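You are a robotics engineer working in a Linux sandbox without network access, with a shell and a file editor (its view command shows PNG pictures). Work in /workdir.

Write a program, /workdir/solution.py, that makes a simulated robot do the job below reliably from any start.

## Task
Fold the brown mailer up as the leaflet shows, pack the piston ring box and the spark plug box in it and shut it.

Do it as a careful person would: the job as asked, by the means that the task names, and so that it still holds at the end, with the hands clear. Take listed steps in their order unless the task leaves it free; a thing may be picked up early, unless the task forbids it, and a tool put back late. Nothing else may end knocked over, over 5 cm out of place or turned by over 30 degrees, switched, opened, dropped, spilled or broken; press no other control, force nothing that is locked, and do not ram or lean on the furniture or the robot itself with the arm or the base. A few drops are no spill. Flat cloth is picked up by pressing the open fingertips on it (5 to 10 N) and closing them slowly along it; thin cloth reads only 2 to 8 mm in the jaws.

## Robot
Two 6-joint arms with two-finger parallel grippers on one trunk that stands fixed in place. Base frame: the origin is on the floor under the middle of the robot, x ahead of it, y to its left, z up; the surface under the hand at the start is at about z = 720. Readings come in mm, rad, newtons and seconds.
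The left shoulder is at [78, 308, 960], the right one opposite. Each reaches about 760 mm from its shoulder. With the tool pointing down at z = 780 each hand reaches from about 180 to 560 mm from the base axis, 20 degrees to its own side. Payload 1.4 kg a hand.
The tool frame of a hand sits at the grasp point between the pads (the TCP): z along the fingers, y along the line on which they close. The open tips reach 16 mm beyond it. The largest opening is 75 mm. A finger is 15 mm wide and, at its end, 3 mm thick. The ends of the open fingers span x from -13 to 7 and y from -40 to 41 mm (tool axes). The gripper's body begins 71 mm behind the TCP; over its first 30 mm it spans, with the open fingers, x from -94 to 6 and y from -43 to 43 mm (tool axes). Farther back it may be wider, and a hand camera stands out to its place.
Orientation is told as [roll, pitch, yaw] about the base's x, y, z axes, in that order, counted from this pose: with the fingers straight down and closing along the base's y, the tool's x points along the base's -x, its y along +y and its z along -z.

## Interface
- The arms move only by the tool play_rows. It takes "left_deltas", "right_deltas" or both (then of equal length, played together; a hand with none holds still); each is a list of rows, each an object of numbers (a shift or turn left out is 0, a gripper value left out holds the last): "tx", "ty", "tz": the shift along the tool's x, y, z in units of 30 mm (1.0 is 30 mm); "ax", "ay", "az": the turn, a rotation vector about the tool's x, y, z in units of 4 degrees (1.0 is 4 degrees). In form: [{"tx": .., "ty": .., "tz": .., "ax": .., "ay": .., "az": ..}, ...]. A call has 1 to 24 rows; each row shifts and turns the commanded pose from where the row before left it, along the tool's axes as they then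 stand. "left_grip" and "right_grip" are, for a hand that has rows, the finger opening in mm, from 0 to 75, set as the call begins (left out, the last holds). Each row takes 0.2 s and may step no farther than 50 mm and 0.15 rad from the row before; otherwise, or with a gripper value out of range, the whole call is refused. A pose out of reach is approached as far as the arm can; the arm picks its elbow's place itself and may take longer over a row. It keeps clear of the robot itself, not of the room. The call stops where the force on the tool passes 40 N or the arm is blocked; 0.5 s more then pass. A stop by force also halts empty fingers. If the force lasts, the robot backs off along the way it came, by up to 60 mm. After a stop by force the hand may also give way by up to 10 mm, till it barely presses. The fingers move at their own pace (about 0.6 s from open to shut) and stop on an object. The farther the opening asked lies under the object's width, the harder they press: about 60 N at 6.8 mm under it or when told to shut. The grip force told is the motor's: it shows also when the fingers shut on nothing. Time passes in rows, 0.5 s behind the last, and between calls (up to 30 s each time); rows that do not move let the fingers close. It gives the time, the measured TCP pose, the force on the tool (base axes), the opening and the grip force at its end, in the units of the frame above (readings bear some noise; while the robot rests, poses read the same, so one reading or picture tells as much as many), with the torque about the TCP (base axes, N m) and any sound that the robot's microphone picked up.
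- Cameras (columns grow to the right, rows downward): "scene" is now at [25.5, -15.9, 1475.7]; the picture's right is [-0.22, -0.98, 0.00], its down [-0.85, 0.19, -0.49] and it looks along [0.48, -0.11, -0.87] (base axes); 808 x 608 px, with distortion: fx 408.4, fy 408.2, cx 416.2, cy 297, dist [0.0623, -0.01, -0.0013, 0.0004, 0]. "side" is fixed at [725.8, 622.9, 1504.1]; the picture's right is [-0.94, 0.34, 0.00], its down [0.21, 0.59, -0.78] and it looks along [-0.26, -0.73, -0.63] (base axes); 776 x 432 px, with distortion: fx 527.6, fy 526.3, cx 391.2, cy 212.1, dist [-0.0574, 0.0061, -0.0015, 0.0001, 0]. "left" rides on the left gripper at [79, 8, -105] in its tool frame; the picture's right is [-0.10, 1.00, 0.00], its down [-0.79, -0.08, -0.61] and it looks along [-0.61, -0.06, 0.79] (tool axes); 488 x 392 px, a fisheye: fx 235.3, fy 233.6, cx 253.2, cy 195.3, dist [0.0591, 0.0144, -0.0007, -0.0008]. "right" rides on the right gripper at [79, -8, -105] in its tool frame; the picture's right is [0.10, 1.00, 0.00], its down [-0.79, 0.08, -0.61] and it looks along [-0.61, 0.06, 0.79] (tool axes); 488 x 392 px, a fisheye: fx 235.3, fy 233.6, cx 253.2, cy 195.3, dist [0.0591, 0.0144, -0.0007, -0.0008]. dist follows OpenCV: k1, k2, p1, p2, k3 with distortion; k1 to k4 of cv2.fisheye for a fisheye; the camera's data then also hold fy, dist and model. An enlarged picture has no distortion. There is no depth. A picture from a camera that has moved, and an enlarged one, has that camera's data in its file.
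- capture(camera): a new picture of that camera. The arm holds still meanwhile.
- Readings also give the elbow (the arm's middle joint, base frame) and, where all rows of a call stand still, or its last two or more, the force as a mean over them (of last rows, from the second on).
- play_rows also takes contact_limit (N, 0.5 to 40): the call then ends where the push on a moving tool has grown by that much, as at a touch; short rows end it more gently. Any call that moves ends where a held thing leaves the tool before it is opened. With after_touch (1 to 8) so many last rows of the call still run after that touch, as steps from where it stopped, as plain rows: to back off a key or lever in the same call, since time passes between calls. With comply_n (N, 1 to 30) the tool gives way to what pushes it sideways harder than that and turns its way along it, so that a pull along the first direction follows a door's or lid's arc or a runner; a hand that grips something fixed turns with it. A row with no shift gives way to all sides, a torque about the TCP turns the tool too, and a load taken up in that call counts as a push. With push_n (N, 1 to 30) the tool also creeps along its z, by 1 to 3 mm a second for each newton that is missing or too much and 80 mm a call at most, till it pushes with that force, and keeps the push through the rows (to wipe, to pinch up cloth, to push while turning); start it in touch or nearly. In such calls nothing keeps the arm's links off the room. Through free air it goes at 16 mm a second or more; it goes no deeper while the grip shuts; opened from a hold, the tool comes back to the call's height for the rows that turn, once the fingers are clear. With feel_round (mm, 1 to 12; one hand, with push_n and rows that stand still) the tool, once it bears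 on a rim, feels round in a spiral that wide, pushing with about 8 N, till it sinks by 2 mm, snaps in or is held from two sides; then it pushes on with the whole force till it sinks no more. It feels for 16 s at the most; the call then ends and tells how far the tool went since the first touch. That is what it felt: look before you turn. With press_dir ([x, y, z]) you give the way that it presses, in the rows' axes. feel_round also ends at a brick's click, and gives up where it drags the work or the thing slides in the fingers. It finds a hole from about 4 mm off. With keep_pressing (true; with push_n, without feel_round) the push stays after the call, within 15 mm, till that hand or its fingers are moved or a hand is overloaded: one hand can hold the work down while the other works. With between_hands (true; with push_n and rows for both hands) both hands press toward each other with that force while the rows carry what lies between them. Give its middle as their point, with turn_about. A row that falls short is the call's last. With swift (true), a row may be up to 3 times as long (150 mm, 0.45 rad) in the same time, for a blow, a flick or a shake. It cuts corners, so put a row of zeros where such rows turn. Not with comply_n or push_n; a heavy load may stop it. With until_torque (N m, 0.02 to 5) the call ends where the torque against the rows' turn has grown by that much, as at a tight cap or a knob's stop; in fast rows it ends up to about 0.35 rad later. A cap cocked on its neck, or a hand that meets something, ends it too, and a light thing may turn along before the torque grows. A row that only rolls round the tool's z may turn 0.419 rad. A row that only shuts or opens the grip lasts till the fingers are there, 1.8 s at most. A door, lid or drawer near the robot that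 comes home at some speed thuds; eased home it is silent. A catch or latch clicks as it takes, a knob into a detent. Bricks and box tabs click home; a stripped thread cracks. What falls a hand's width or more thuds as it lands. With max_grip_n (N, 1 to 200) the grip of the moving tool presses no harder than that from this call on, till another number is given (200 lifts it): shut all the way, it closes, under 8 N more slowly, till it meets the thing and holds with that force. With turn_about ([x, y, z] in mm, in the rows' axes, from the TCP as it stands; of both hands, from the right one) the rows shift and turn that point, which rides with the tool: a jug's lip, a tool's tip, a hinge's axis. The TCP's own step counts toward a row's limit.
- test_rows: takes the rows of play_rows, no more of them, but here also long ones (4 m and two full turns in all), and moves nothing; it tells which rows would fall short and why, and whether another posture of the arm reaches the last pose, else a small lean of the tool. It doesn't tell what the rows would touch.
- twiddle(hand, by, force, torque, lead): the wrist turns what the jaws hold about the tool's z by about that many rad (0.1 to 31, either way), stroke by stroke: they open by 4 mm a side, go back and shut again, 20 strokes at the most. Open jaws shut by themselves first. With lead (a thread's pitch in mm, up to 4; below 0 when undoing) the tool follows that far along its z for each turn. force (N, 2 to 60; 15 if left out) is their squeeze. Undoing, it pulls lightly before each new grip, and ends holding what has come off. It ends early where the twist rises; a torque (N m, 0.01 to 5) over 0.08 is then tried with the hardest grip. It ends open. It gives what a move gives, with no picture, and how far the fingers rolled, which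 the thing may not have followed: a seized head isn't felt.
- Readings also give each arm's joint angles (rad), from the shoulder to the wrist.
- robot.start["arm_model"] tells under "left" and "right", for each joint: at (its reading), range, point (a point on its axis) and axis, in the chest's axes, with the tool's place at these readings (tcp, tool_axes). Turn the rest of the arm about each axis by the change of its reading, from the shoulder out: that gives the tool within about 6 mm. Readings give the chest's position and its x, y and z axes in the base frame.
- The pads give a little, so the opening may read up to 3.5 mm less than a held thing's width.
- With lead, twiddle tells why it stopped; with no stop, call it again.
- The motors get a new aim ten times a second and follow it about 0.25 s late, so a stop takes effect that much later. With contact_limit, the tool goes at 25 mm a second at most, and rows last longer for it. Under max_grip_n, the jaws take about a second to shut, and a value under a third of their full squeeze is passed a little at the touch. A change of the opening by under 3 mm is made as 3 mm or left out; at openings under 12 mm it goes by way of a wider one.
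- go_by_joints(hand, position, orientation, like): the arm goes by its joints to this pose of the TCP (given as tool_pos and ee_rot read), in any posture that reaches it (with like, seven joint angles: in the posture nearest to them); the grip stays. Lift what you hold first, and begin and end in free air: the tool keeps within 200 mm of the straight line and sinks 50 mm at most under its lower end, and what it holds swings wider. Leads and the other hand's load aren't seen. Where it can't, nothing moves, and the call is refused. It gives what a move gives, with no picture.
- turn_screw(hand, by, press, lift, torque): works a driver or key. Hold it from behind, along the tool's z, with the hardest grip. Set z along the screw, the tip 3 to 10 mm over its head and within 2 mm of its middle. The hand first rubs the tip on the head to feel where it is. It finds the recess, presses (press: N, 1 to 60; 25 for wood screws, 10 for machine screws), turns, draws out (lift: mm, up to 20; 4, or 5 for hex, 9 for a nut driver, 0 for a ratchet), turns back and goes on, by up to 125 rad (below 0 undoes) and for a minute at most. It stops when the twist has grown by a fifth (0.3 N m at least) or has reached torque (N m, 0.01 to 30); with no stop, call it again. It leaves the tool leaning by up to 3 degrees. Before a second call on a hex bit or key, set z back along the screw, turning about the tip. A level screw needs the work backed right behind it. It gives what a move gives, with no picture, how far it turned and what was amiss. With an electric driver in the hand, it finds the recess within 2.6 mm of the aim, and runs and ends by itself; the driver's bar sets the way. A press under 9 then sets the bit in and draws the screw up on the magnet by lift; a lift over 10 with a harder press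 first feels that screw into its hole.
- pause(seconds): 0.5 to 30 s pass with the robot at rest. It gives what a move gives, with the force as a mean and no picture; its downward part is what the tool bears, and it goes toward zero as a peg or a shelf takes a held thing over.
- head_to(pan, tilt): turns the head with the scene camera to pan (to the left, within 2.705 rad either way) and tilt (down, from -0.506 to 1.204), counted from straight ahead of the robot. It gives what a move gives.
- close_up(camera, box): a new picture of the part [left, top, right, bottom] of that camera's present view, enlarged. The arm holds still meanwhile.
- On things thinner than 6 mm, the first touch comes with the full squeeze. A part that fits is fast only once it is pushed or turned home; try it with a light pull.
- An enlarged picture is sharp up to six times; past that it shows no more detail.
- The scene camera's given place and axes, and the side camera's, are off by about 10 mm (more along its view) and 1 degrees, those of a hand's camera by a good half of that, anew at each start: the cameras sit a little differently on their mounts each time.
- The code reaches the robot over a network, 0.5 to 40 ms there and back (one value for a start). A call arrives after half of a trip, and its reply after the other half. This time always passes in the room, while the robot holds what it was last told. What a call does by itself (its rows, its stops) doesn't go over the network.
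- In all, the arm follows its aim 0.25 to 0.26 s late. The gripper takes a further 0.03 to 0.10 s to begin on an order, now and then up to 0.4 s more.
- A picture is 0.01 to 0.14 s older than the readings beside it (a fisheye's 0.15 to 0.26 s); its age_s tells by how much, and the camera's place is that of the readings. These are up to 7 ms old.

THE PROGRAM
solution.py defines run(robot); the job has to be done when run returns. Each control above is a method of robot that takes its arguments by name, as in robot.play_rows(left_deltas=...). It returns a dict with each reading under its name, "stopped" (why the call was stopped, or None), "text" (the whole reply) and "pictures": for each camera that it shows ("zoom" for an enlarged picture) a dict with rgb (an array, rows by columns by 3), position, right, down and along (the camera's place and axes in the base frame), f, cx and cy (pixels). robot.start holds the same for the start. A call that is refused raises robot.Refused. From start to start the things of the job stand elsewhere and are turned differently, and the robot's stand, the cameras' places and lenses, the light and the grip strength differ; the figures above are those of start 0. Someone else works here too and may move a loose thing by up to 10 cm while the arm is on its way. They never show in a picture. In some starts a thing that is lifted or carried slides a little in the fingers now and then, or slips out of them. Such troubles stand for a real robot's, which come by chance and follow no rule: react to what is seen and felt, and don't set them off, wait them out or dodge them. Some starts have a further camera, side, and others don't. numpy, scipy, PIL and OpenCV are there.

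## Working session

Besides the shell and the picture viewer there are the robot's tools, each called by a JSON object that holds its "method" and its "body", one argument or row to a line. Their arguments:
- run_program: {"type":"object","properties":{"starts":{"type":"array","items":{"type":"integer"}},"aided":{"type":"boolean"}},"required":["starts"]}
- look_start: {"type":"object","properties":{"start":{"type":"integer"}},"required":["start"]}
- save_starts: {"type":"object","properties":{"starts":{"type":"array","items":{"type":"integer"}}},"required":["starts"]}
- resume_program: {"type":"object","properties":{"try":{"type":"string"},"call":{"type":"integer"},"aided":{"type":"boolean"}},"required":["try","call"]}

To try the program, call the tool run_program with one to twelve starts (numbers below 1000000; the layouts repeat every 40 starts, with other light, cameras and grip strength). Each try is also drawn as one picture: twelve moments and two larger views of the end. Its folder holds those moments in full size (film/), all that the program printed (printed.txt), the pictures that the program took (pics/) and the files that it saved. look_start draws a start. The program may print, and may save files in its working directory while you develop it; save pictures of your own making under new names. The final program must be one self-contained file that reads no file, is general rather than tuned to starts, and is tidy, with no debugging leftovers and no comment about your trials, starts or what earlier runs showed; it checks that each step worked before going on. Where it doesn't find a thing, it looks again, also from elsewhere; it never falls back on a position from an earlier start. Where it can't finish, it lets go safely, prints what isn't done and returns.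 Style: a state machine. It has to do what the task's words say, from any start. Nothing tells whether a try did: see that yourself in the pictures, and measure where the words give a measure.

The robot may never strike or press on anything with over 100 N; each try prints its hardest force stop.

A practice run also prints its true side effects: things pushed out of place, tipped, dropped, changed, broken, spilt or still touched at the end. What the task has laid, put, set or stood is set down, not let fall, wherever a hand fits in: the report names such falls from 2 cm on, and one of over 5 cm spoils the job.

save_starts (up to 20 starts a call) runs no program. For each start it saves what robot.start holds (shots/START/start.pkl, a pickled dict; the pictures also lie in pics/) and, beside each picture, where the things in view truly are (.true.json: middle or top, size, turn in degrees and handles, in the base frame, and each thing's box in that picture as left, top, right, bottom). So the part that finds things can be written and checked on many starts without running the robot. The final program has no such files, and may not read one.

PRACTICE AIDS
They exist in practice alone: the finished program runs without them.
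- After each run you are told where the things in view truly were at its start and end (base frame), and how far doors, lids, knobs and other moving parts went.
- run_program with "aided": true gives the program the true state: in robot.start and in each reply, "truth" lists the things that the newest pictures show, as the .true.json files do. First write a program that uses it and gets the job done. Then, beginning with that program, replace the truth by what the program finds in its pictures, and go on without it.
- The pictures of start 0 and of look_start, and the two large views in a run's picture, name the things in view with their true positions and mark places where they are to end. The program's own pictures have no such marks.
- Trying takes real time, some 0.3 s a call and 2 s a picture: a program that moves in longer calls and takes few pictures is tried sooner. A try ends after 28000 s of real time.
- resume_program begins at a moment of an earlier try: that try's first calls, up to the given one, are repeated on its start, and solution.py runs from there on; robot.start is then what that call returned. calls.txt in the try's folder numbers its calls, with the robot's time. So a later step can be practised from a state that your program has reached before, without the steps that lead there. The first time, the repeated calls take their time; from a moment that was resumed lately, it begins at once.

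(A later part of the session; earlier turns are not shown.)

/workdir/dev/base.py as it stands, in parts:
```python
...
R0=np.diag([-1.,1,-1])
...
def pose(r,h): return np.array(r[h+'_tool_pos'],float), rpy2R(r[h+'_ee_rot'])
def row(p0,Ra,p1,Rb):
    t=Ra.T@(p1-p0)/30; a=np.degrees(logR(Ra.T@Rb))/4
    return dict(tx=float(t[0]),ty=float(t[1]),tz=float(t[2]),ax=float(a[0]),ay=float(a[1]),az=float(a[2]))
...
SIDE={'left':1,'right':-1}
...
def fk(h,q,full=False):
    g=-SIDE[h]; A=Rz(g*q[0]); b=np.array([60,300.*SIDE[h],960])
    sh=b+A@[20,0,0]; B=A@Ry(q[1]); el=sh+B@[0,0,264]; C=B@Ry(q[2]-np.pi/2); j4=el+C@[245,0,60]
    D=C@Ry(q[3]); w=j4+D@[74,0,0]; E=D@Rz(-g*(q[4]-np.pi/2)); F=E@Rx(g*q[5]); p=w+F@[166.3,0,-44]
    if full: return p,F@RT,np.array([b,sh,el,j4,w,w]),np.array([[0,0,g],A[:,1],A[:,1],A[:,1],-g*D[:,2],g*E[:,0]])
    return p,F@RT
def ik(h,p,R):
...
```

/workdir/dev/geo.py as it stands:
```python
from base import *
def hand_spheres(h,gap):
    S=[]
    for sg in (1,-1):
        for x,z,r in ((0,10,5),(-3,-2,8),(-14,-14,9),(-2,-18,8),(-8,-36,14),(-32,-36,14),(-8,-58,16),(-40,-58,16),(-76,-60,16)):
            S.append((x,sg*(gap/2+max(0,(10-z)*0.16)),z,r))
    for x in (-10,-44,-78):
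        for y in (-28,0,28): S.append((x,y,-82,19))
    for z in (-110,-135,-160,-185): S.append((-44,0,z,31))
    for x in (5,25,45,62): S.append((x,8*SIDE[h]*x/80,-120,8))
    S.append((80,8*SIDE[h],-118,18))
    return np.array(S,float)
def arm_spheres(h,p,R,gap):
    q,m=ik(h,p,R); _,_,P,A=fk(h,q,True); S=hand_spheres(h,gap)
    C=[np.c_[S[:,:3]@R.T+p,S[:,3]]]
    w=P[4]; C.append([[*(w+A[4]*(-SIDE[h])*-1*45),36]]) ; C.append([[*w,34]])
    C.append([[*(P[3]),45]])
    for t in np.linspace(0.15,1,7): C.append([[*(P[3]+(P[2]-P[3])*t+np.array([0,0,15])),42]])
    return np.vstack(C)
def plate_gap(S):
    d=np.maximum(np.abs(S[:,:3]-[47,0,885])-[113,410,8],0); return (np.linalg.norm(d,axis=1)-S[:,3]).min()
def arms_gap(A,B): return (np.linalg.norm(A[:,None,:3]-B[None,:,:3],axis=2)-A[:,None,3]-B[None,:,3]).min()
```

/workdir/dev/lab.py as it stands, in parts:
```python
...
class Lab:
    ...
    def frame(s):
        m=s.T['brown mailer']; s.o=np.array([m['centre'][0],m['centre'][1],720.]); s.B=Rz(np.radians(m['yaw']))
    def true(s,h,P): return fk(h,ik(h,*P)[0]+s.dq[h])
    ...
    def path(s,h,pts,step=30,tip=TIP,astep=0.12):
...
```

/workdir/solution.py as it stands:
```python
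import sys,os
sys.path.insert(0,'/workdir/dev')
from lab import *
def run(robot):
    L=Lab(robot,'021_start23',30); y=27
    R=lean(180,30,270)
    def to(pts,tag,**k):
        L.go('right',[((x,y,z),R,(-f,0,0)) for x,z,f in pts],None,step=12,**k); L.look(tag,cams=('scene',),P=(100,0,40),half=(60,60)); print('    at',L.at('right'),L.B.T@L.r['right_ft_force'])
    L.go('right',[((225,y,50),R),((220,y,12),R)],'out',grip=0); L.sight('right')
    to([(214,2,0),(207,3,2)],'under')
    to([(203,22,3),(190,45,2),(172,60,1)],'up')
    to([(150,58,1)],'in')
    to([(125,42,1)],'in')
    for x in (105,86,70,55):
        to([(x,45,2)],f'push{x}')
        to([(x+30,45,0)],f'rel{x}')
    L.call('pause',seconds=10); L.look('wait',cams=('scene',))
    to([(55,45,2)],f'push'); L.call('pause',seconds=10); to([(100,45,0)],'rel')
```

View /workdir/start0/pics/000_scene.png

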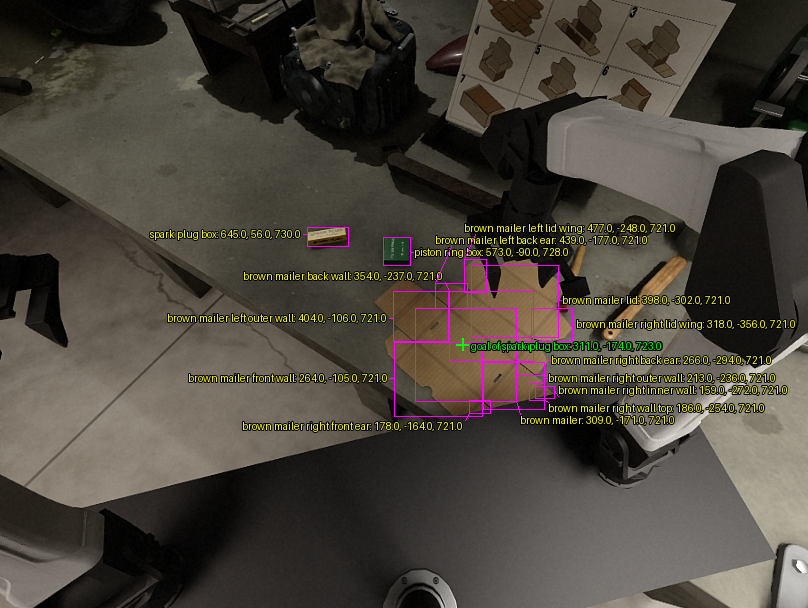

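```bash
cd /workdir; cat > /tmp/h.py <<'E'
import sys; sys.path.insert(0,'/workdir/dev')
from base import *
np.set_printoptions(precision=2)
def grav(h,q):
    p,R,O,A=fk(h,q,True); M=[(1,(O[1]+O[2])/2,1.3),(2,(O[2]+O[3])/2,1.0),(3,(O[3]+O[4])/2,.45),(4,O[4],.4),(5,p+R@[-38,0,-110],.75)]
    return np.array([sum(np.cross(A[j],(c-O[j])/1000)[2]*-9.81*m for k,c,m in M if k>=j) for j in range(6)])
for run in ('012_start23','012_start10'):
    data,T=pickle.load(open(f'runs/{run}/cal.pkl','rb'))
    for hh in SIDE:
        E=[];G=[]
        for h,cmd,r,cam in data:
            if h!=hh: continue
            q=ik(h,*pose(r,h))[0]; E.append(np.degrees(ik(h,*cmd)[0]-q)); G.append(grav(h,q))
        E=np.array(E);G=np.array(G)
        print(run,hh,len(E))
        for j in range(6): print('  ',j,np.sort(E[:,j]))
import glob
for s in range(0,30,3):
    T=json.load(open(f'shots/{s}/pics/000_scene.true.json'))['things']; m=[t for t in T if t['name']=='brown mailer']
    print(s,m[0]['centre'] if m else None,m[0]['yaw'] if m else None,[(t['name'][:5],t['centre']) for t in T if 'box' in t['name'] and 'goal' not in t['name']])
E
python3 /tmp/h.py; ls runs/023_start23 | head -30; ls runs/023_start23/pics | head
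```

```text
012_start23 left 16
   0 [-0.22 -0.16 -0.16 -0.15 -0.15 -0.13 -0.13 -0.01  0.14  0.22  0.22  0.23  0.27  0.29  0.31  0.39]
   1 [-1.09 -0.87 -0.76 -0.67 -0.67 -0.56 -0.43  0.17  0.71  0.71  0.85  0.86  0.98  1.    1.11  1.13]
   2 [-1.16 -1.06 -0.93 -0.89 -0.66 -0.5  -0.37 -0.33 -0.25 -0.17 -0.13 -0.04  0.11  0.3   0.59  0.78]
   3 [-1.   -0.47 -0.26 -0.02  0.    0.01  0.02  0.08  0.08  0.21  0.29  0.32  0.46  0.61  0.67  0.94]
   4 [-0.43 -0.4  -0.37 -0.37 -0.36 -0.29 -0.26 -0.23  0.24  0.24  0.29  0.3   0.34  0.37  0.5   0.59]
   5 [-0.42 -0.4  -0.38 -0.28 -0.23 -0.15 -0.1   0.12  0.15  0.18  0.29  0.32  0.34  0.39  0.43  0.53]
012_start23 right 16
   0 [-0.28 -0.27 -0.26 -0.23 -0.21 -0.21 -0.21 -0.12 -0.11 -0.1   0.01  0.03  0.09  0.11  0.12  0.14]
   1 [-1.06 -0.64 -0.55 -0.41  0.38  0.45  0.6   0.6   0.68  0.68  0.73  0.81  0.84  0.85  0.88  1.1 ]
   2 [-0.96 -0.89 -0.82 -0.73 -0.73 -0.53 -0.49 -0.39 -0.37 -0.16 -0.01  0.1   0.2   0.26  0.32  0.75]
   3 [-0.54 -0.46 -0.09 -0.04 -0.03 -0.02  0.03  0.06  0.24  0.27  0.39  0.45  0.5   0.51  0.52  0.86]
   4 [-0.9  -0.52 -0.52 -0.38 -0.38 -0.32 -0.26 -0.26 -0.25  0.03  0.32  0.34  0.38  0.46  0.6   0.65]
   5 [-0.53 -0.5  -0.44 -0.37 -0.18 -0.06 -0.02  0.29  0.29  0.3   0.32  0.38  0.4   0.42  0.62  0.68]
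012_start10 left 16
   0 [-0.28 -0.27 -0.19 -0.13  0.03  0.04  0.05  0.06  0.12  0.15  0.17  0.26  0.28  0.31  0.33  0.43]
   1 [-1.22 -1.17 -1.14 -1.13 -1.02 -0.98 -0.76 -0.69 -0.6   0.23  0.27  0.39  0.44  0.46  0.47  0.5 ]
   2 [-0.89 -0.31 -0.17 -0.09 -0.    0.11  0.16  0.2   0.24  0.31  0.33  0.37  0.38  0.64  0.72  1.17]
   3 [-0.85 -0.77 -0.46 -0.32 -0.31 -0.28 -0.22 -0.18 -0.13 -0.12 -0.1  -0.06  0.03  0.26  0.72  0.76]
   4 [-0.36 -0.2  -0.17 -0.09 -0.03 -0.03 -0.01  0.07  0.11  0.28  0.4   0.53  0.66  0.67  0.72  0.73]
   5 [-0.53 -0.44 -0.32 -0.26 -0.14 -0.04  0.13  0.23  0.35  0.4   0.51  0.54  0.6   0.71  0.75  0.83]
012_start10 right 16
   0 [-0.12 -0.12 -0.1  -0.08 -0.07 -0.06 -0.04 -0.02 -0.01  0.11  0.14  0.17  0.2   0.35  0.43  0.72]
   1 [-1.16 -1.14 -0.62 -0.6  -0.6  -0.43  0.43  0.6   0.61  0.69  0.76  0.76  0.8   0.82  0.98  1.06]
   2 [-1.26 -1.11 -0.73 -0.66 -0.65 -0.58 -0.26 -0.16 -0.14 -0.08 -0.06 -0.03  0.24  0.39  0.47  0.64]
   3 [-0.49 -0.39 -0.37 -0.36 -0.27 -0.25 -0.18 -0.04  0.07  0.07  0.08  0.4   0.42  0.61  0.63  0.77]
   4 [-0.4  -0.21 -0.2  -0.18 -0.17 -0.11 -0.05 -0.02 -0.01  0.11  0.13  0.32  0.44  0.47  0.47  0.61]
   5 [-0.45 -0.31 -0.25 -0.22 -0.19 -0.17 -0.13 -0.09  0.07  0.2   0.29  0.42  0.58  0.6   0.7   0.95]
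0 [309.0, -171.0, 721.0] -146.0 [('pisto', [573.0, -90.0, 728.0]), ('spark', [645.0, 56.0, 730.0])]
3 [435.0, -150.0, 721.0] -140.0 [('pisto', [723.0, -55.0, 728.0]), ('spark', [560.0, 61.0, 730.0])]
6 [344.0, -83.0, 721.0] -109.0 [('pisto', [524.0, 68.0, 728.0]), ('spark', [433.0, 175.0, 730.0])]
9 [330.0, -179.0, 721.0] -109.0 [('pisto', [538.0, 17.0, 728.0]), ('spark', [621.0, -60.0, 730.0])]
12 [473.0, -201.0, 721.0] -84.0 [('pisto', [469.0, 181.0, 728.0]), ('spark', [624.0, 55.0, 730.0])]
15 [277.0, -129.0, 721.0] -142.0 [('pisto', [523.0, -1.0, 728.0]), ('spark', [478.0, 90.0, 730.0])]
18 [293.0, -150.0, 721.0] -117.0 [('pisto', [560.0, 113.0, 728.0]), ('spark', [527.0, 2.0, 730.0])]
21 [473.0, -156.0, 721.0] -57.0 [('pisto', [558.0, 156.0, 728.0]), ('spark', [436.0, 111.0, 730.0])]
24 [345.0, -158.0, 721.0] -118.0 [('pisto', [589.0, -36.0, 728.0]), ('spark', [437.0, 119.0, 730.0])]
27 [390.0, -79.0, 721.0] -153.0 [('pisto', [425.0, 147.0, 728.0]), ('spark', [317.0, 111.0, 730.0])]
calls.txt
film
film.png
log.pkl
pics
printed.txt
solution.py
state.pkl
v032__right.jpg
v034_under_scene.jpg
v036_up_scene.jpg
v038_in_scene.jpg
v040_in_scene.jpg
v042_push105_scene.jpg
v044_rel105_scene.jpg
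v046_push86_scene.jpg
v048_rel86_scene.jpg
v050_push70_scene.jpg
v052_rel70_scene.jpg
v054_push55_scene.jpg
v056_rel55_scene.jpg
v058_wait_scene.jpg
v060_push_scene.jpg
v063_rel_scene.jpg
038_right.json
038_right.png
040_right.json
040_right.png
042_zoom.json
042_zoom.png
044_zoom.json
044_zoom.png
047_zoom.json
047_zoom.png
```

```bash
cd /workdir/dev; python3 cal3.py 2>&1 | tail -24; cd ..; cat runs/021_start23/solution.py; cat runs/021_start23/printed.txt | cut -c1-170 | head -60
```

```text
[[ 0.   12.76  5.69  0.63  0.15 -0.  ]
 [ 0.   13.03  5.42  0.37 -0.06  0.01]
 [ 0.   13.11  5.45  0.37 -0.01  0.01]
 [ 0.   12.55  5.43  0.39 -0.1   0.01]
 [ 0.   11.28  5.42  0.47 -0.04  0.  ]
 [ 0.   12.15  5.32  0.7  -0.09  0.02]]
0 [2.55 3.45 2.02 0.39 0.53 0.75] 
 []
1 [2.14 2.83 2.06 0.45 0.44 0.74] 
 [[ 0.    0.06  0.41  0.57  4.19 10.71]]
2 [2.04 2.5  1.68 0.41 0.4  0.42] 
 [[0.   0.11 0.32 0.54 3.96 9.32]
 [0.2  0.22 0.23 0.22 0.1  0.65]]
3 [2.04 2.47 1.66 0.42 0.39 0.41] 
 [[ 0.    0.11  0.35  0.81  7.74 -0.19]
 [ 0.2   0.22  0.23  0.22  0.12  0.65]
 [ 0.    0.   -0.   -0.14 -0.65  1.2 ]]
[[ 1.91 -2.59  0.95 -4.94  2.55 -3.13]
 [ 0.36 -3.81  2.8  -5.75 -1.9  -2.14]
 [-1.23 -1.07 -0.08 -0.65 -2.04 -0.42]
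 [ 0.71 -2.24  0.37 -2.77 -0.12  0.17]]
import sys,os
sys.path.insert(0,'/workdir/dev')
from lab import *
def run(robot):
    L=Lab(robot,'019_start23',12); y=27
    R=lean(180,10,270); tip=np.array([0,37.5*np.sign(R[0,1]),15.5])
    def edge(tag):
        r=L.call('capture',camera='right'); L.take(r); a=L.ang(); Q,t=frames(a)['ri']
        print(tag,r.get('clock'),'edge',(Q@[207.8,0,0]+t).round(2).tolist(),'tip',L.at('right',tip),[a[k] for k in('ro','rt','ri')],L.B.T@L.r['right_ft_force'])
    L.go('right',[((207,y,12),R,(-6,0,1))],None,step=5,tip=tip); edge('up')
    for k in range(4):
        L.call('pause',seconds=1.5); edge('wait')
    for x,z,f in ((205,25,6),(200,40,5),(190,55,4),(176,68,3)):
        L.go('right',[((x,y,z),R,(-f,0,1))],None,step=8,tip=tip); edge('up')
up None edge [207.45, 0.0, 9.95] tip [206.6  28.5   8.4] [2.3, 1.9, 1.6] [ 7.2  1.  -0.4]
wait None edge [207.44, 0.0, 10.05] tip [206.6  28.5   8.4] [2.3, 1.9, 1.7] [ 5.9  0.4 -1.5]
wait None edge [207.43, 0.0, 10.16] tip [206.5  28.4   8.6] [2.3, 2.0, 1.7] [ 6.   0.8 -0.3]
wait None edge [207.4, 0.0, 10.37] tip [206.5  28.5   8.7] [2.3, 2.1, 1.8] [ 6.9  0.4 -0.8]
wait None edge [207.39, 0.0, 10.46] tip [206.4  28.5   8.8] [2.3, 2.1, 1.9] [ 6.5  1.6 -0.7]
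up None edge [204.25, 0.0, 25.36] tip [203.6  28.7  23.3] [3.5, 8.3, 7.9] [ 5.6 -1.9  0.5]
up None edge [199.03, 0.0, 40.32] tip [198.5  28.9  37.7] [7.8, 11.7, 11.1] [ 4.3 -0.2 -0.1]
up None edge [187.62, 0.0, 56.93] tip [187.6  29.3  53.8] [10.2, 22.4, 14.8] [ 4.3 -1.4  0.6]
up None edge [207.44, 0.0, 8.08] tip [161.8  33.   68.2] [0.0, 7.5, -1.6] [ 0.4 -0.5 -0.3]
```

```bash
cd /workdir
cat > /tmp/b.py <<'E'
import sys; sys.path.insert(0,'/workdir/dev')
from base import *
for s in range(30):
    T={}
    for c in ['left','right','side','scene']:
        f=f'shots/{s}/pics/000_{c}.true.json'
        if os.path.exists(f):
            for t in json.load(open(f))['things']: T[t['name']]=t
    m=T.get('brown mailer'); out=f"{s:2d} {m['centre'][0]:.0f},{m['centre'][1]:.0f},{m['yaw']:.0f}"
    for n in ('piston ring box','spark plug box'):
        t=T.get(n)
        if not t: out+='  none'; continue
        x,y=t['centre'][:2]; d=[np.hypot(x-60,y-300*g) for g in (1,-1)]; az=[np.degrees(np.arctan2(y-300*g,x-60)) for g in (1,-1)]
        out+=f" | {x:.0f},{y:.0f},{t['yaw']:.0f} L{d[0]:.0f}/{(t['yaw']-az[0]+90)%180-90:.0f} R{d[1]:.0f}/{(t['yaw']-az[1]+90)%180-90:.0f}"
    print(out)
print(T['piston ring box'],T['spark plug box']); print([k for k in T if 'mailer' not in k])
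E
python3 /tmp/b.py
```

```text
 0 309,-171,-146 | 573,-90,-14 L644/23 R554/-36 | 645,56,-91 L634/-68 R685/58
 1 242,-81,-152 | 550,-26,-135 L589/79 R561/16 | 395,146,122 L369/-33 R558/69
 2 426,-179,-89 | 416,168,-63 L380/-43 R588/64 | 618,41,-83 L615/-58 R654/66
 3 435,-150,-140 | 723,-55,37 L752/65 R707/17 | 560,61,-41 L554/-15 R617/-77
 4 258,-100,-110 | 631,113,-61 L601/-43 R705/83 | 488,114,74 L467/-83 R595/30
 5 341,-71,-121 | 530,145,-90 L495/-72 R647/47 | 362,154,167 L335/13 R545/-69
 6 344,-83,-109 | 524,68,103 L519/-50 R592/65 | 433,175,139 L393/-22 R604/87
 7 415,-280,-115 | 567,3,123 L588/-27 R591/-88 | 585,-164,-34 L701/7 R542/-49
 8 263,-81,-117 | 510,228,41 L456/50 R694/-9 | 467,85,-88 L460/-60 R560/49
 9 330,-179,-109 | 538,17,175 L555/26 R574/-39 | 621,-60,143 L667/-4 R610/-60
10 351,-81,-117 | 640,-15,131 L660/-20 R646/-75 | 558,60,-14 L553/12 R614/-50
11 313,-78,-103 | 557,82,8 L543/32 R627/-30 | 502,199,59 L453/72 R667/11
12 473,-201,-84 | 469,181,22 L426/38 R631/-28 | 624,55,-169 L615/34 R666/-21
13 364,-98,-151 | 641,46,-96 L634/-72 R676/53 | 447,148,-146 L416/55 R592/-15
14 332,-126,-127 | 520,162,137 L480/-26 R652/-88 | 548,-34,-180 L591/34 R556/-29
15 277,-129,-142 | 523,-1,-8 L552/25 R551/-41 | 478,90,75 L468/-78 R572/32
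16 329,-86,-112 | 495,162,86 L456/-76 R635/39 | 677,36,4 L671/27 R703/-25
17 293,-110,-118 | 544,-30,55 L586/89 R554/26 | 464,85,-68 L458/-40 R558/68
18 293,-150,-117 | 560,113,52 L534/73 R649/12 | 527,2,-46 L554/-13 R556/-79
19 387,-256,-118 | 646,19,-141 L650/65 R667/10 | 574,-75,121 L636/-23 R561/-83
20 370,-141,-104 | 519,36,-54 L530/-24 R569/90 | 657,-47,61 L691/-89 R648/38
21 473,-156,-57 | 558,156,-117 L518/79 R675/21 | 436,111,98 L421/-55 R557/50
22 356,-105,-119 | 658,115,142 L626/-21 R728/-73 | 582,36,36 L585/63 R621/3
23 436,-73,-120 | 449,199,-178 L402/17 R633/-50 | 374,113,-123 L365/88 R519/4
24 345,-158,-118 | 589,-36,150 L627/2 R591/-57 | 437,119,-95 L418/-69 R564/37
25 354,-123,-109 | 580,22,121 L590/-31 R612/89 | 444,190,76 L399/-88 R623/24
26 335,-203,-154 | 662,-171,-10 L764/28 R616/-22 | 506,18,79 L528/-69 R548/44
27 390,-79,-153 | 425,147,74 L396/-83 R577/23 | 317,111,-105 L319/-69 R485/17
28 313,-75,-116 | 549,23,-179 L562/31 R586/-32 | 427,169,-50 L390/-30 R596/78
29 363,-53,-114 | 558,77,-108 L546/-84 R625/35 | 446,228,24 L393/35 R654/-30
{'name': 'piston ring box', 'centre': [558.0, 77.0, 728.0], 'size': [66.0, 55.0, 16.0], 'yaw': -108.0, 'tilt': 0, 'foot_top_z': [720.0, 736.0], 'box': [380, 229, 412, 258]} {'name': 'spark plug box', 'centre': [446.0, 228.0, 730.0], 'size': [85.0, 24.0, 20.0], 'yaw': 24.0, 'tilt': 0, 'foot_top_z': [720.0, 740.0], 'box': [317, 259, 336, 296]}
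['piston ring box', 'spark plug box']
```

```bash
mkdir -p /workdir/src; cd /workdir/src; cat > p1_arm.py <<'E'
"""Folds the brown mailer, packs the two small boxes in it and shuts it.

Lengths are in mm and forces in N. The mailer's own frame has its origin under the middle of its
floor, X to its right, Y toward its lid and Z up; hinge angles are in degrees, 0 when flat.
"""
from dataclasses import dataclass, field, replace
from itertools import product

import cv2
import numpy as np
from scipy.spatial.transform import Rotation

# ------------------------------------------------------------------ geometry

X, Y, Z = np.eye(3)
BENCH = 720.0


def vec(*values):
    return np.array(values, float)


def unit(vector):
    return vector / (np.linalg.norm(vector, axis=-1, keepdims=True) + 1e-12)


def turn(vector):
    """The rotation matrix of a rotation vector."""
    return cv2.Rodrigues(np.asarray(vector, float))[0]


def turn_vector(axes):
    return Rotation.from_matrix(axes).as_rotvec()


def about(axis, degrees):
    return turn(axis * np.radians(degrees))


def heading(degrees):
    return vec(np.cos(np.radians(degrees)), np.sin(np.radians(degrees)), 0)


def bearing(vector):
    return np.degrees(np.arctan2(vector[1], vector[0]))


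def wrapped(degrees, period=360):
    return (degrees + period / 2) % period - period / 2


def lean(toward, tilt, camera):
    """Tool axes: fingers down, the camera on the bearing `camera`, then the tips tilted to `toward`."""
    return about(heading(toward - 90), tilt) @ about(Z, camera) @ np.diag([1.0, -1, -1])


# ------------------------------------------------------------------ arms

SIDES = {"left": 1, "right": -1}
LOW = vec(-2.583, -1.536, 0.26, -1.536, 0.035, -2.059)
HIGH = vec(3.019, 2.059, 3.054, 1.536, 3.107, 2.059)
UPPER_ARM, FOREARM, FOREARM_KINK = 264.0, np.hypot(245, 60), np.arctan2(60, 245)
FLANGE_TO_TCP = vec(166.3, 0, -44)
FLANGE_TO_TOOL = np.array([[0, 0, 1.0], [0, 1, 0], [-1, 0, 0]])
POINTING_DOWN = np.diag([-1.0, 1, -1])
GAINS = vec(80, 80, 80, 10, 10, 10)                          # N m / rad
FLEX = np.radians([0.1, 0.11, 0.33, 0.55, 0.5, 0.5])         # rad / N m, behind the encoders
BACKLASH = np.radians([0.2, 0.22, 0.23, 0.22, 0.12, 0.6])
PLAY = BACKLASH + np.radians([0.2, 0.75, 0.6, 0.45, 0.35, 0.4])   # backlash and friction together
TIP = vec(0, 0, 15.5)


def arm_base(name):
    return vec(60, 300 * SIDES[name], 960)


def links(name, q):
    """The TCP, the tool's axes, and a point and the axis of each joint."""
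    mirror = -SIDES[name]
    base = arm_base(name)
    swivel = turn(Z * mirror * q[0])
    shoulder = base + swivel @ vec(20, 0, 0)
    elbow = shoulder + swivel @ turn(Y * q[1]) @ vec(0, 0, UPPER_ARM)
    fore = swivel @ turn(Y * (q[1] + q[2] - np.pi / 2))
    knuckle = elbow + fore @ vec(245, 0, 60)
    pitched = fore @ turn(Y * q[3])
    wrist = knuckle + pitched @ vec(74, 0, 0)
    yawed = pitched @ turn(Z * -mirror * (q[4] - np.pi / 2))
    flange = yawed @ turn(X * mirror * q[5])
    across = swivel[:, 1]
    return (wrist + flange @ FLANGE_TO_TCP, flange @ FLANGE_TO_TOOL,
            np.array([base, shoulder, elbow, knuckle, wrist, wrist]),
            np.array([Z * mirror, across, across, across, -mirror * pitched[:, 2], mirror * yawed[:, 0]]))


def solve(name, tcp, axes):
    """The joint angles for a tool pose, and how far inside the arm's limits they are (rad)."""
    mirror = -SIDES[name]
    flange = axes @ FLANGE_TO_TOOL.T
    wrist = tcp - flange @ FLANGE_TO_TCP - arm_base(name)
    azimuth = np.arctan2(wrist[1], wrist[0])
    swivel = turn(Z * azimuth)
    along = swivel.T @ flange[:, 0]
    sideways, pitch = np.arcsin(np.clip(along[1], -1, 1)), np.arctan2(-along[2], along[0])
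    pitched = swivel @ turn(Y * pitch)
    knuckle = swivel.T @ (wrist - 74 * pitched[:, 0]) - vec(20, 0, 0)
    span = np.hypot(knuckle[0], knuckle[2])
    bend = np.arccos(np.clip((span ** 2 - UPPER_ARM ** 2 - FOREARM ** 2) / (2 * UPPER_ARM * FOREARM), -1, 1))
    shoulder = (np.arctan2(knuckle[0], knuckle[2])
                - np.arctan2(FOREARM * np.sin(bend), UPPER_ARM + FOREARM * np.cos(bend)))
    elbow = bend + FOREARM_KINK
    roll = (pitched @ turn(Z * sideways)).T @ flange
    q = vec(mirror * azimuth, shoulder, elbow, pitch - (shoulder + elbow - np.pi / 2),
            np.pi / 2 - mirror * sideways, mirror * np.arctan2(roll[2, 1], roll[1, 1]))
    return q, min((q - LOW).min(), (HIGH - q).min(), (UPPER_ARM + FOREARM - 4 - span) / 150)


def tool_pose(reply, name):
    axes = Rotation.from_euler("xyz", reply[name + "_ee_rot"]).as_matrix() @ POINTING_DOWN
    return np.array(reply[name + "_tool_pos"], float), axes


@dataclass
class Spot:
    """Where the point `tip` of a tool is to be, how the tool is turned, and the force it exerts there."""
    point: np.ndarray
    axes: np.ndarray
    force: np.ndarray = field(default_factory=lambda: np.zeros(3))
    tip: np.ndarray = field(default_factory=lambda: TIP)

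    @property
    def tcp(self):
        return self.point - self.axes @ self.tip

    def shifted(self, by):
        return replace(self, point=self.point + by, force=np.zeros(3))


class OutOfReach(Exception):
    pass


class Arm:
    """Turns true poses of the fingers into commands for soft joints with friction and wrong zeros."""

    def __init__(self, name, reply):
        self.name = name
        self.offset = np.zeros(6)
        self.lead = np.zeros(6)
        self.read(reply)
        self.start_over()

    def read(self, reply):
        self.reading = tool_pose(reply, self.name)
        self.motors = solve(self.name, *self.reading)[0]
        self.gap = reply[self.name + "_finger_gap"]

    def start_over(self):
        """Goes on from where the arm stands, as after a stop."""
        self.sent = self.reading
        self.lead = np.zeros(6)
        self.load = np.zeros(6)
        self.wanted = self.joints()
        self.goal = self.spot()
        self.in_step = False

    def bending(self, q, load):
        """What the true joint angles have beyond the motors' readings."""
        tcp, axes, points, directions = links(self.name, q)
        middles = np.vstack([(points[1:4] + points[2:5]) / 2, points[4], tcp + axes @ vec(-38, 0, -110)])
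        weights = 9.81e-3 * vec(1.3, 1.0, 0.45, 0.4, 0.75)
        levers = np.cross(directions[:, None], middles[None] - points[:, None])[..., 2]
        gravity = -(np.triu(levers, -1) * weights).sum(1)
        return self.offset + FLEX * (gravity - load) - BACKLASH * np.clip(self.lead / PLAY, -1, 1)

    def joints(self):
        return self.motors + self.bending(self.motors, self.load)

    def spot(self, tip=TIP):
        tcp, axes = links(self.name, self.joints())[:2]
        return Spot(tcp + axes @ tip, axes, tip=tip)

    def joints_for(self, spot):
        return solve(self.name, spot.tcp, spot.axes)[0]

    def margin(self, spot):
        """How far inside their limits the motors are at a spot."""
        q, margin = solve(self.name, spot.tcp, spot.axes)
        q = q - self.offset
        return min(margin, (q - LOW).min(), (HIGH - q).min())

    def command(self):
        friction = self.lead - BACKLASH * np.clip(self.lead / PLAY, -1, 1)
        q = self.wanted - self.bending(self.wanted, self.load) + friction + self.load / GAINS
        return links(self.name, np.clip(q, LOW + 0.02, HIGH - 0.02))[:2]

    def step_to(self, spot):
        q, margin = solve(self.name, spot.tcp, spot.axes)
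        if margin < -0.1:
            raise OutOfReach(f"the {self.name} hand cannot reach {spot.point.round()}")
        points, directions = links(self.name, q)[2:]
        self.lead = np.clip(self.lead + 8 * (q - self.wanted), -PLAY, PLAY)
        self.load = np.cross(directions, (spot.point - points) / 1000) @ spot.force
        self.wanted, self.goal = q, spot
        return self.command()

    def follow(self, spots, pace):
        """Commands for straight lines through the spots, `pace` mm a row."""
        commands = []
        for spot in spots:
            old = self.goal
            start = old.tcp + old.axes @ spot.tip
            twist = turn_vector(old.axes.T @ spot.axes)
            rows = int(np.ceil(max(1, np.linalg.norm(spot.point - start) / pace, np.linalg.norm(twist) / 0.12,
                                   np.linalg.norm(spot.force - old.force) / (1 + pace / 5))))
            for share in np.arange(1, rows + 1) / rows:
                commands.append(self.step_to(Spot(
                    start + (spot.point - start) * share, old.axes @ turn(twist * share),
                    old.force + (spot.force - old.force) * share, spot.tip)))
        return commands

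    def swing(self, path):
        """Commands for a path of joint angles through free air."""
        poses = [links(self.name, q)[:2] for q in path]
        return [self.step_to(Spot(tcp + axes @ TIP, axes)) for tcp, axes in poses]

    def miss(self):
        return self.goal.point - self.spot(self.goal.tip).point

    def nudge(self):
        """A command that makes up for what the joints still lack of the last spot."""
        lack = self.wanted - self.joints()
        way = np.sign(lack)
        lead = way * np.maximum(PLAY, way * (self.lead + lack))
        self.lead = np.where(abs(lack) > np.radians(0.12), np.clip(lead, -4 * PLAY, 4 * PLAY), self.lead)
        return [self.command()]

    def rows(self, commands):
        """The rows of play_rows for the commands; one that is too long is cut up."""
        rows = []
        for tcp, axes in commands:
            (start, old), twist = self.sent, turn_vector(self.sent[1].T @ axes)
            pieces = int(max(np.linalg.norm(tcp - start) / 48, np.linalg.norm(twist) / 0.145)) + 1
            for piece in range(pieces):
                shift = (old @ turn(twist * piece / pieces)).T @ (tcp - start) / pieces
                values = [*shift / 30, *np.degrees(twist / pieces) / 4]
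                rows.append(dict(zip(("tx", "ty", "tz", "ax", "ay", "az"), map(float, values))))
            self.sent = tcp, axes
        return rows


def arm_balls(name, q, gap):
    """Balls (x, y, z, radius) that fill the hand and the forearm, the fingers' first."""
    tcp, axes, points, directions = links(name, q)
    hand = [(x, side * (gap / 2 + max(0, (10 - z) * 0.16)), z, radius) for side in (1, -1) for x, z, radius in
            ((0, 10, 5), (-3, -2, 8), (-14, -14, 9), (-2, -18, 8), (-8, -36, 14), (-32, -36, 14),
             (-8, -58, 16), (-40, -58, 16), (-76, -60, 16))]
    hand += [(x, y, -82, 19) for x in (-10, -44, -78) for y in (-28, 0, 28)]
    hand += [(-44, 0, z, 31) for z in (-110, -135, -160, -185)]
    hand += [(x, SIDES[name] * x / 10, -120, 8) for x in (5, 25, 45, 62)] + [(80, 8 * SIDES[name], -118, 18)]
    hand = np.array(hand, float)
    hand[:, :3] = hand[:, :3] @ axes.T + tcp
    forearm = [(*(points[3] + (points[2] - points[3]) * share + 15 * Z), 42) for share in np.linspace(0.15, 1, 7)]
    wrist = [(*(points[4] + directions[4] * 45 * SIDES[name]), 36), (*points[4], 34), (*points[3], 45)]
    return np.vstack([hand, wrist, forearm])


def gap_to_trunk(balls):
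    outside = np.maximum(abs(balls[:, :3] - vec(47, 0, 885)) - vec(113, 410, 8), 0)
    return (np.linalg.norm(outside, axis=1) - balls[:, 3]).min()


def gap_between(balls, others):
    distances = np.linalg.norm(balls[:, None, :3] - others[None, :, :3], axis=2)
    return (distances - balls[:, None, 3] - others[None, :, 3]).min()


E
cat > p2_mailer.py <<'E'
# ------------------------------------------------------------------ the mailer

CARD = 2.8
HALF_WIDTH, HALF_DEPTH, HEIGHT = 85.7, 50.5, 58.8
EAR_HINGE, EAR_LENGTH = 82.4, 46.0
LID_LENGTH, LID_HALF_WIDTH, WING_LENGTH, TUCK_LENGTH = 97.7, 74.4, 49.8, 53.6
OUTER_WALL, WALL_TOP, INNER_WALL = 59.0, 6.9, 56.2
LEFT, RIGHT = -1, 1


@dataclass
class Panel:
    """A piece of the flat blank with the hinge that joins it to its parent."""
    parent: str
    pivot: np.ndarray
    axis: np.ndarray
    outline: np.ndarray


def sided(side, name):
    return ("right " if side == RIGHT else "left ") + name


def make_panels():
    def symmetric(half):
        return np.array(half + [(-x, y) for x, y in half[::-1]])

    ear = np.array([(82.4, 53.8), (124.5, 53.8), (128.4, 57.7), (128.4, 91.3), (104, 106.2), (82.4, 107.4)])
    wing = np.array([(74.4, 112.1), (85, 114.2), (95, 119.3), (105, 128), (115, 140), (124.2, 153.8),
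                     (124.2, 183.6), (74.4, 201)])
    outer = np.array([(85.7, -50.5), (90, -52), (144.7, -52), (144.7, 52), (90, 52), (85.7, 50.5)])
    top = np.array([(144.7, -47.8), (151.6, -47.8), (151.6, 47.8), (144.7, 47.8)])
    inner = np.array([(151.6, -47.8), (207.8, -44.8), (207.8, 44.8), (151.6, 47.8)])
    panels = {
        "floor": Panel(None, 0 * X, X, symmetric([(85.7, -50.5), (85.7, 50.5)])),
        "front wall": Panel("floor", -50.5 * Y, -X, symmetric(
            [(3.3, -99), (8.5, -102.8), (11, -109.4), (82.4, -109.4), (82.4, -50.5)])),
        "back wall": Panel("floor", 50.5 * Y, X, symmetric([(82.4, 50.5), (82.4, 109.3)])),
        "lid": Panel("back wall", 109.3 * Y, X, symmetric([(74.4, 109.3), (74.4, 207)])),
        "tuck flap": Panel("lid", 207 * Y, X, symmetric(
            [(69.9, 207), (69.9, 238.6), (68.1, 247.1), (63.4, 254.1), (56.3, 258.9), (48, 260.6)]))}
    for side in (LEFT, RIGHT):
        for name, parent, hinge, outline in (
                ("front ear", "front wall", 82.4, ear * (1, -1)), ("back ear", "back wall", 82.4, ear),
                ("outer wall", "floor", 85.7, outer), ("wall top", sided(side, "outer wall"), 144.7, top),
                ("inner wall", sided(side, "wall top"), 151.6, inner), ("lid wing", "lid", 74.4, wing)):
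            panels[sided(side, name)] = Panel(parent, side * hinge * X, -side * Y, outline * (side, 1))
    return panels


PANELS = make_panels()
NAMES = list(PANELS)


def inside(outline, points):
    a, b = outline, np.roll(outline, -1, 0)
    x, y = points[:, :1], points[:, 1:2]
    crossing = a[:, 0] + (y - a[:, 1]) * (b[:, 0] - a[:, 0]) / (b[:, 1] - a[:, 1] + 1e-12)
    return (((a[:, 1] > y) != (b[:, 1] > y)) & (x < crossing)).sum(1) % 2 == 1


def distance_to(outline, points):
    """Distance in the plane from points to a polygon, 0 inside it."""
    edges = np.roll(outline, -1, 0) - outline
    offsets = points[:, None, :2] - outline
    shares = np.clip((offsets * edges).sum(2) / (edges ** 2).sum(1), 0, 1)
    return np.linalg.norm(offsets - shares[..., None] * edges, axis=2).min(1) * ~inside(outline, points)


def panel_frames(angles):
    """For each panel the rotation and shift from the flat blank's mid-plane to the mailer's frame."""
    frames = {"floor": (np.eye(3), Z * CARD / 2)}
    for name, panel in PANELS.items():
        if panel.parent:
            fold = about(panel.axis, angles.get(name, 0))
            axes, shift = frames[panel.parent]
            frames[name] = axes @ fold, axes @ (panel.pivot - fold @ panel.pivot) + shift
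    return frames


def on_panel(name, angles, x, y, z=0):
    """Where a point of the flat blank gets to, and its panel's axes."""
    axes, shift = panel_frames(angles)[name]
    return axes @ vec(x, y, z) + shift, axes


@dataclass
class Mailer:
    centre: np.ndarray
    yaw: float
    angles: dict = field(default_factory=lambda: dict.fromkeys(NAMES[1:], 0.0))

    @property
    def axes(self):
        return about(Z, self.yaw)

    def to_base(self, points):
        return points @ self.axes.T + self.centre

    def from_base(self, points):
        return (points - self.centre) @ self.axes

    def placed(self, spot):
        axes = self.axes
        return Spot(self.to_base(spot.point), axes @ spot.axes, axes @ spot.force, spot.tip)

    def gaps_to(self, balls):
        """For each panel how far it is from the nearest of the balls."""
        points, gaps = self.from_base(balls[:, :3]), {}
        for name, (axes, shift) in panel_frames(self.angles).items():
            flat = (points - shift) @ axes
            gaps[name] = (np.hypot(distance_to(PANELS[name].outline, flat), flat[:, 2]) - balls[:, 3]).min() - CARD / 2
        return gaps


E
cd /workdir; python3 - <<'E'
import sys; sys.path.insert(0,'dev')
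import base as b, numpy as np, pickle, time
exec(open('src/p1_arm.py').read()+open('src/p2_mailer.py').read())
rng=np.random.default_rng(0)
from lab import lean as l0
print(abs(l0(30,20,100)-lean(30,20,100)).max())
for h in SIDES:
    q=np.array([.3,.5,1.4,.9,1.2,.7]); p,R,O,A=links(h,q); p0,R0,O0,A0=b.fk(h,q,True)
    print(abs(p-p0).max(),abs(R-R0).max(),abs(A-A0).max(),solve(h,p,R))
    r=pickle.load(open('shots/5/start.pkl','rb')); a=Arm(h,r)
    M=[(1,(O[1]+O[2])/2,1.3),(2,(O[2]+O[3])/2,1.0),(3,(O[3]+O[4])/2,.45),(4,O[4],.4),(5,p+R@[-38,0,-110],.75)]
    g=np.array([sum(np.cross(A[j],(c-O[j])/1000)[2]*-9.81*m for k,c,m in M if k>=j) for j in range(6)])
    print(np.round(g,2).tolist(),np.round(a.bending(q,np.zeros(6))/FLEX,2).tolist())
t=time.time(); a.follow([a.goal.shifted(Z*100)],1); print((time.time()-t)*10,'ms per row')
E
```

```text
3.608224830031759e-16
4.263256414560601e-14 1.1102230246251565e-16 1.1102230246251565e-16 (array([0.3, 0.5, 1.4, 0.9, 1.2, 0.7]), np.float64(0.535681677576625))
[0.0, 9.64, 5.6, 0.43, 0.17, -0.02] [0.0, 9.64, 5.6, 0.43, 0.17, -0.02]
4.263256414560601e-14 1.1102230246251565e-16 1.1102230246251565e-16 (array([0.3, 0.5, 1.4, 0.9, 1.2, 0.7]), np.float64(0.535681677576625))
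[0.0, 9.64, 5.6, 0.43, 0.17, -0.02] [0.0, 9.64, 5.6, 0.43, 0.17, -0.02]Traceback (most recent call last):
  File "<stdin>", line 14, in <module>
  File "<string>", line 217, in follow
  File "<string>", line 200, in step_to
OutOfReach: the right hand cannot reach [ 379. -190. 1003.]
```

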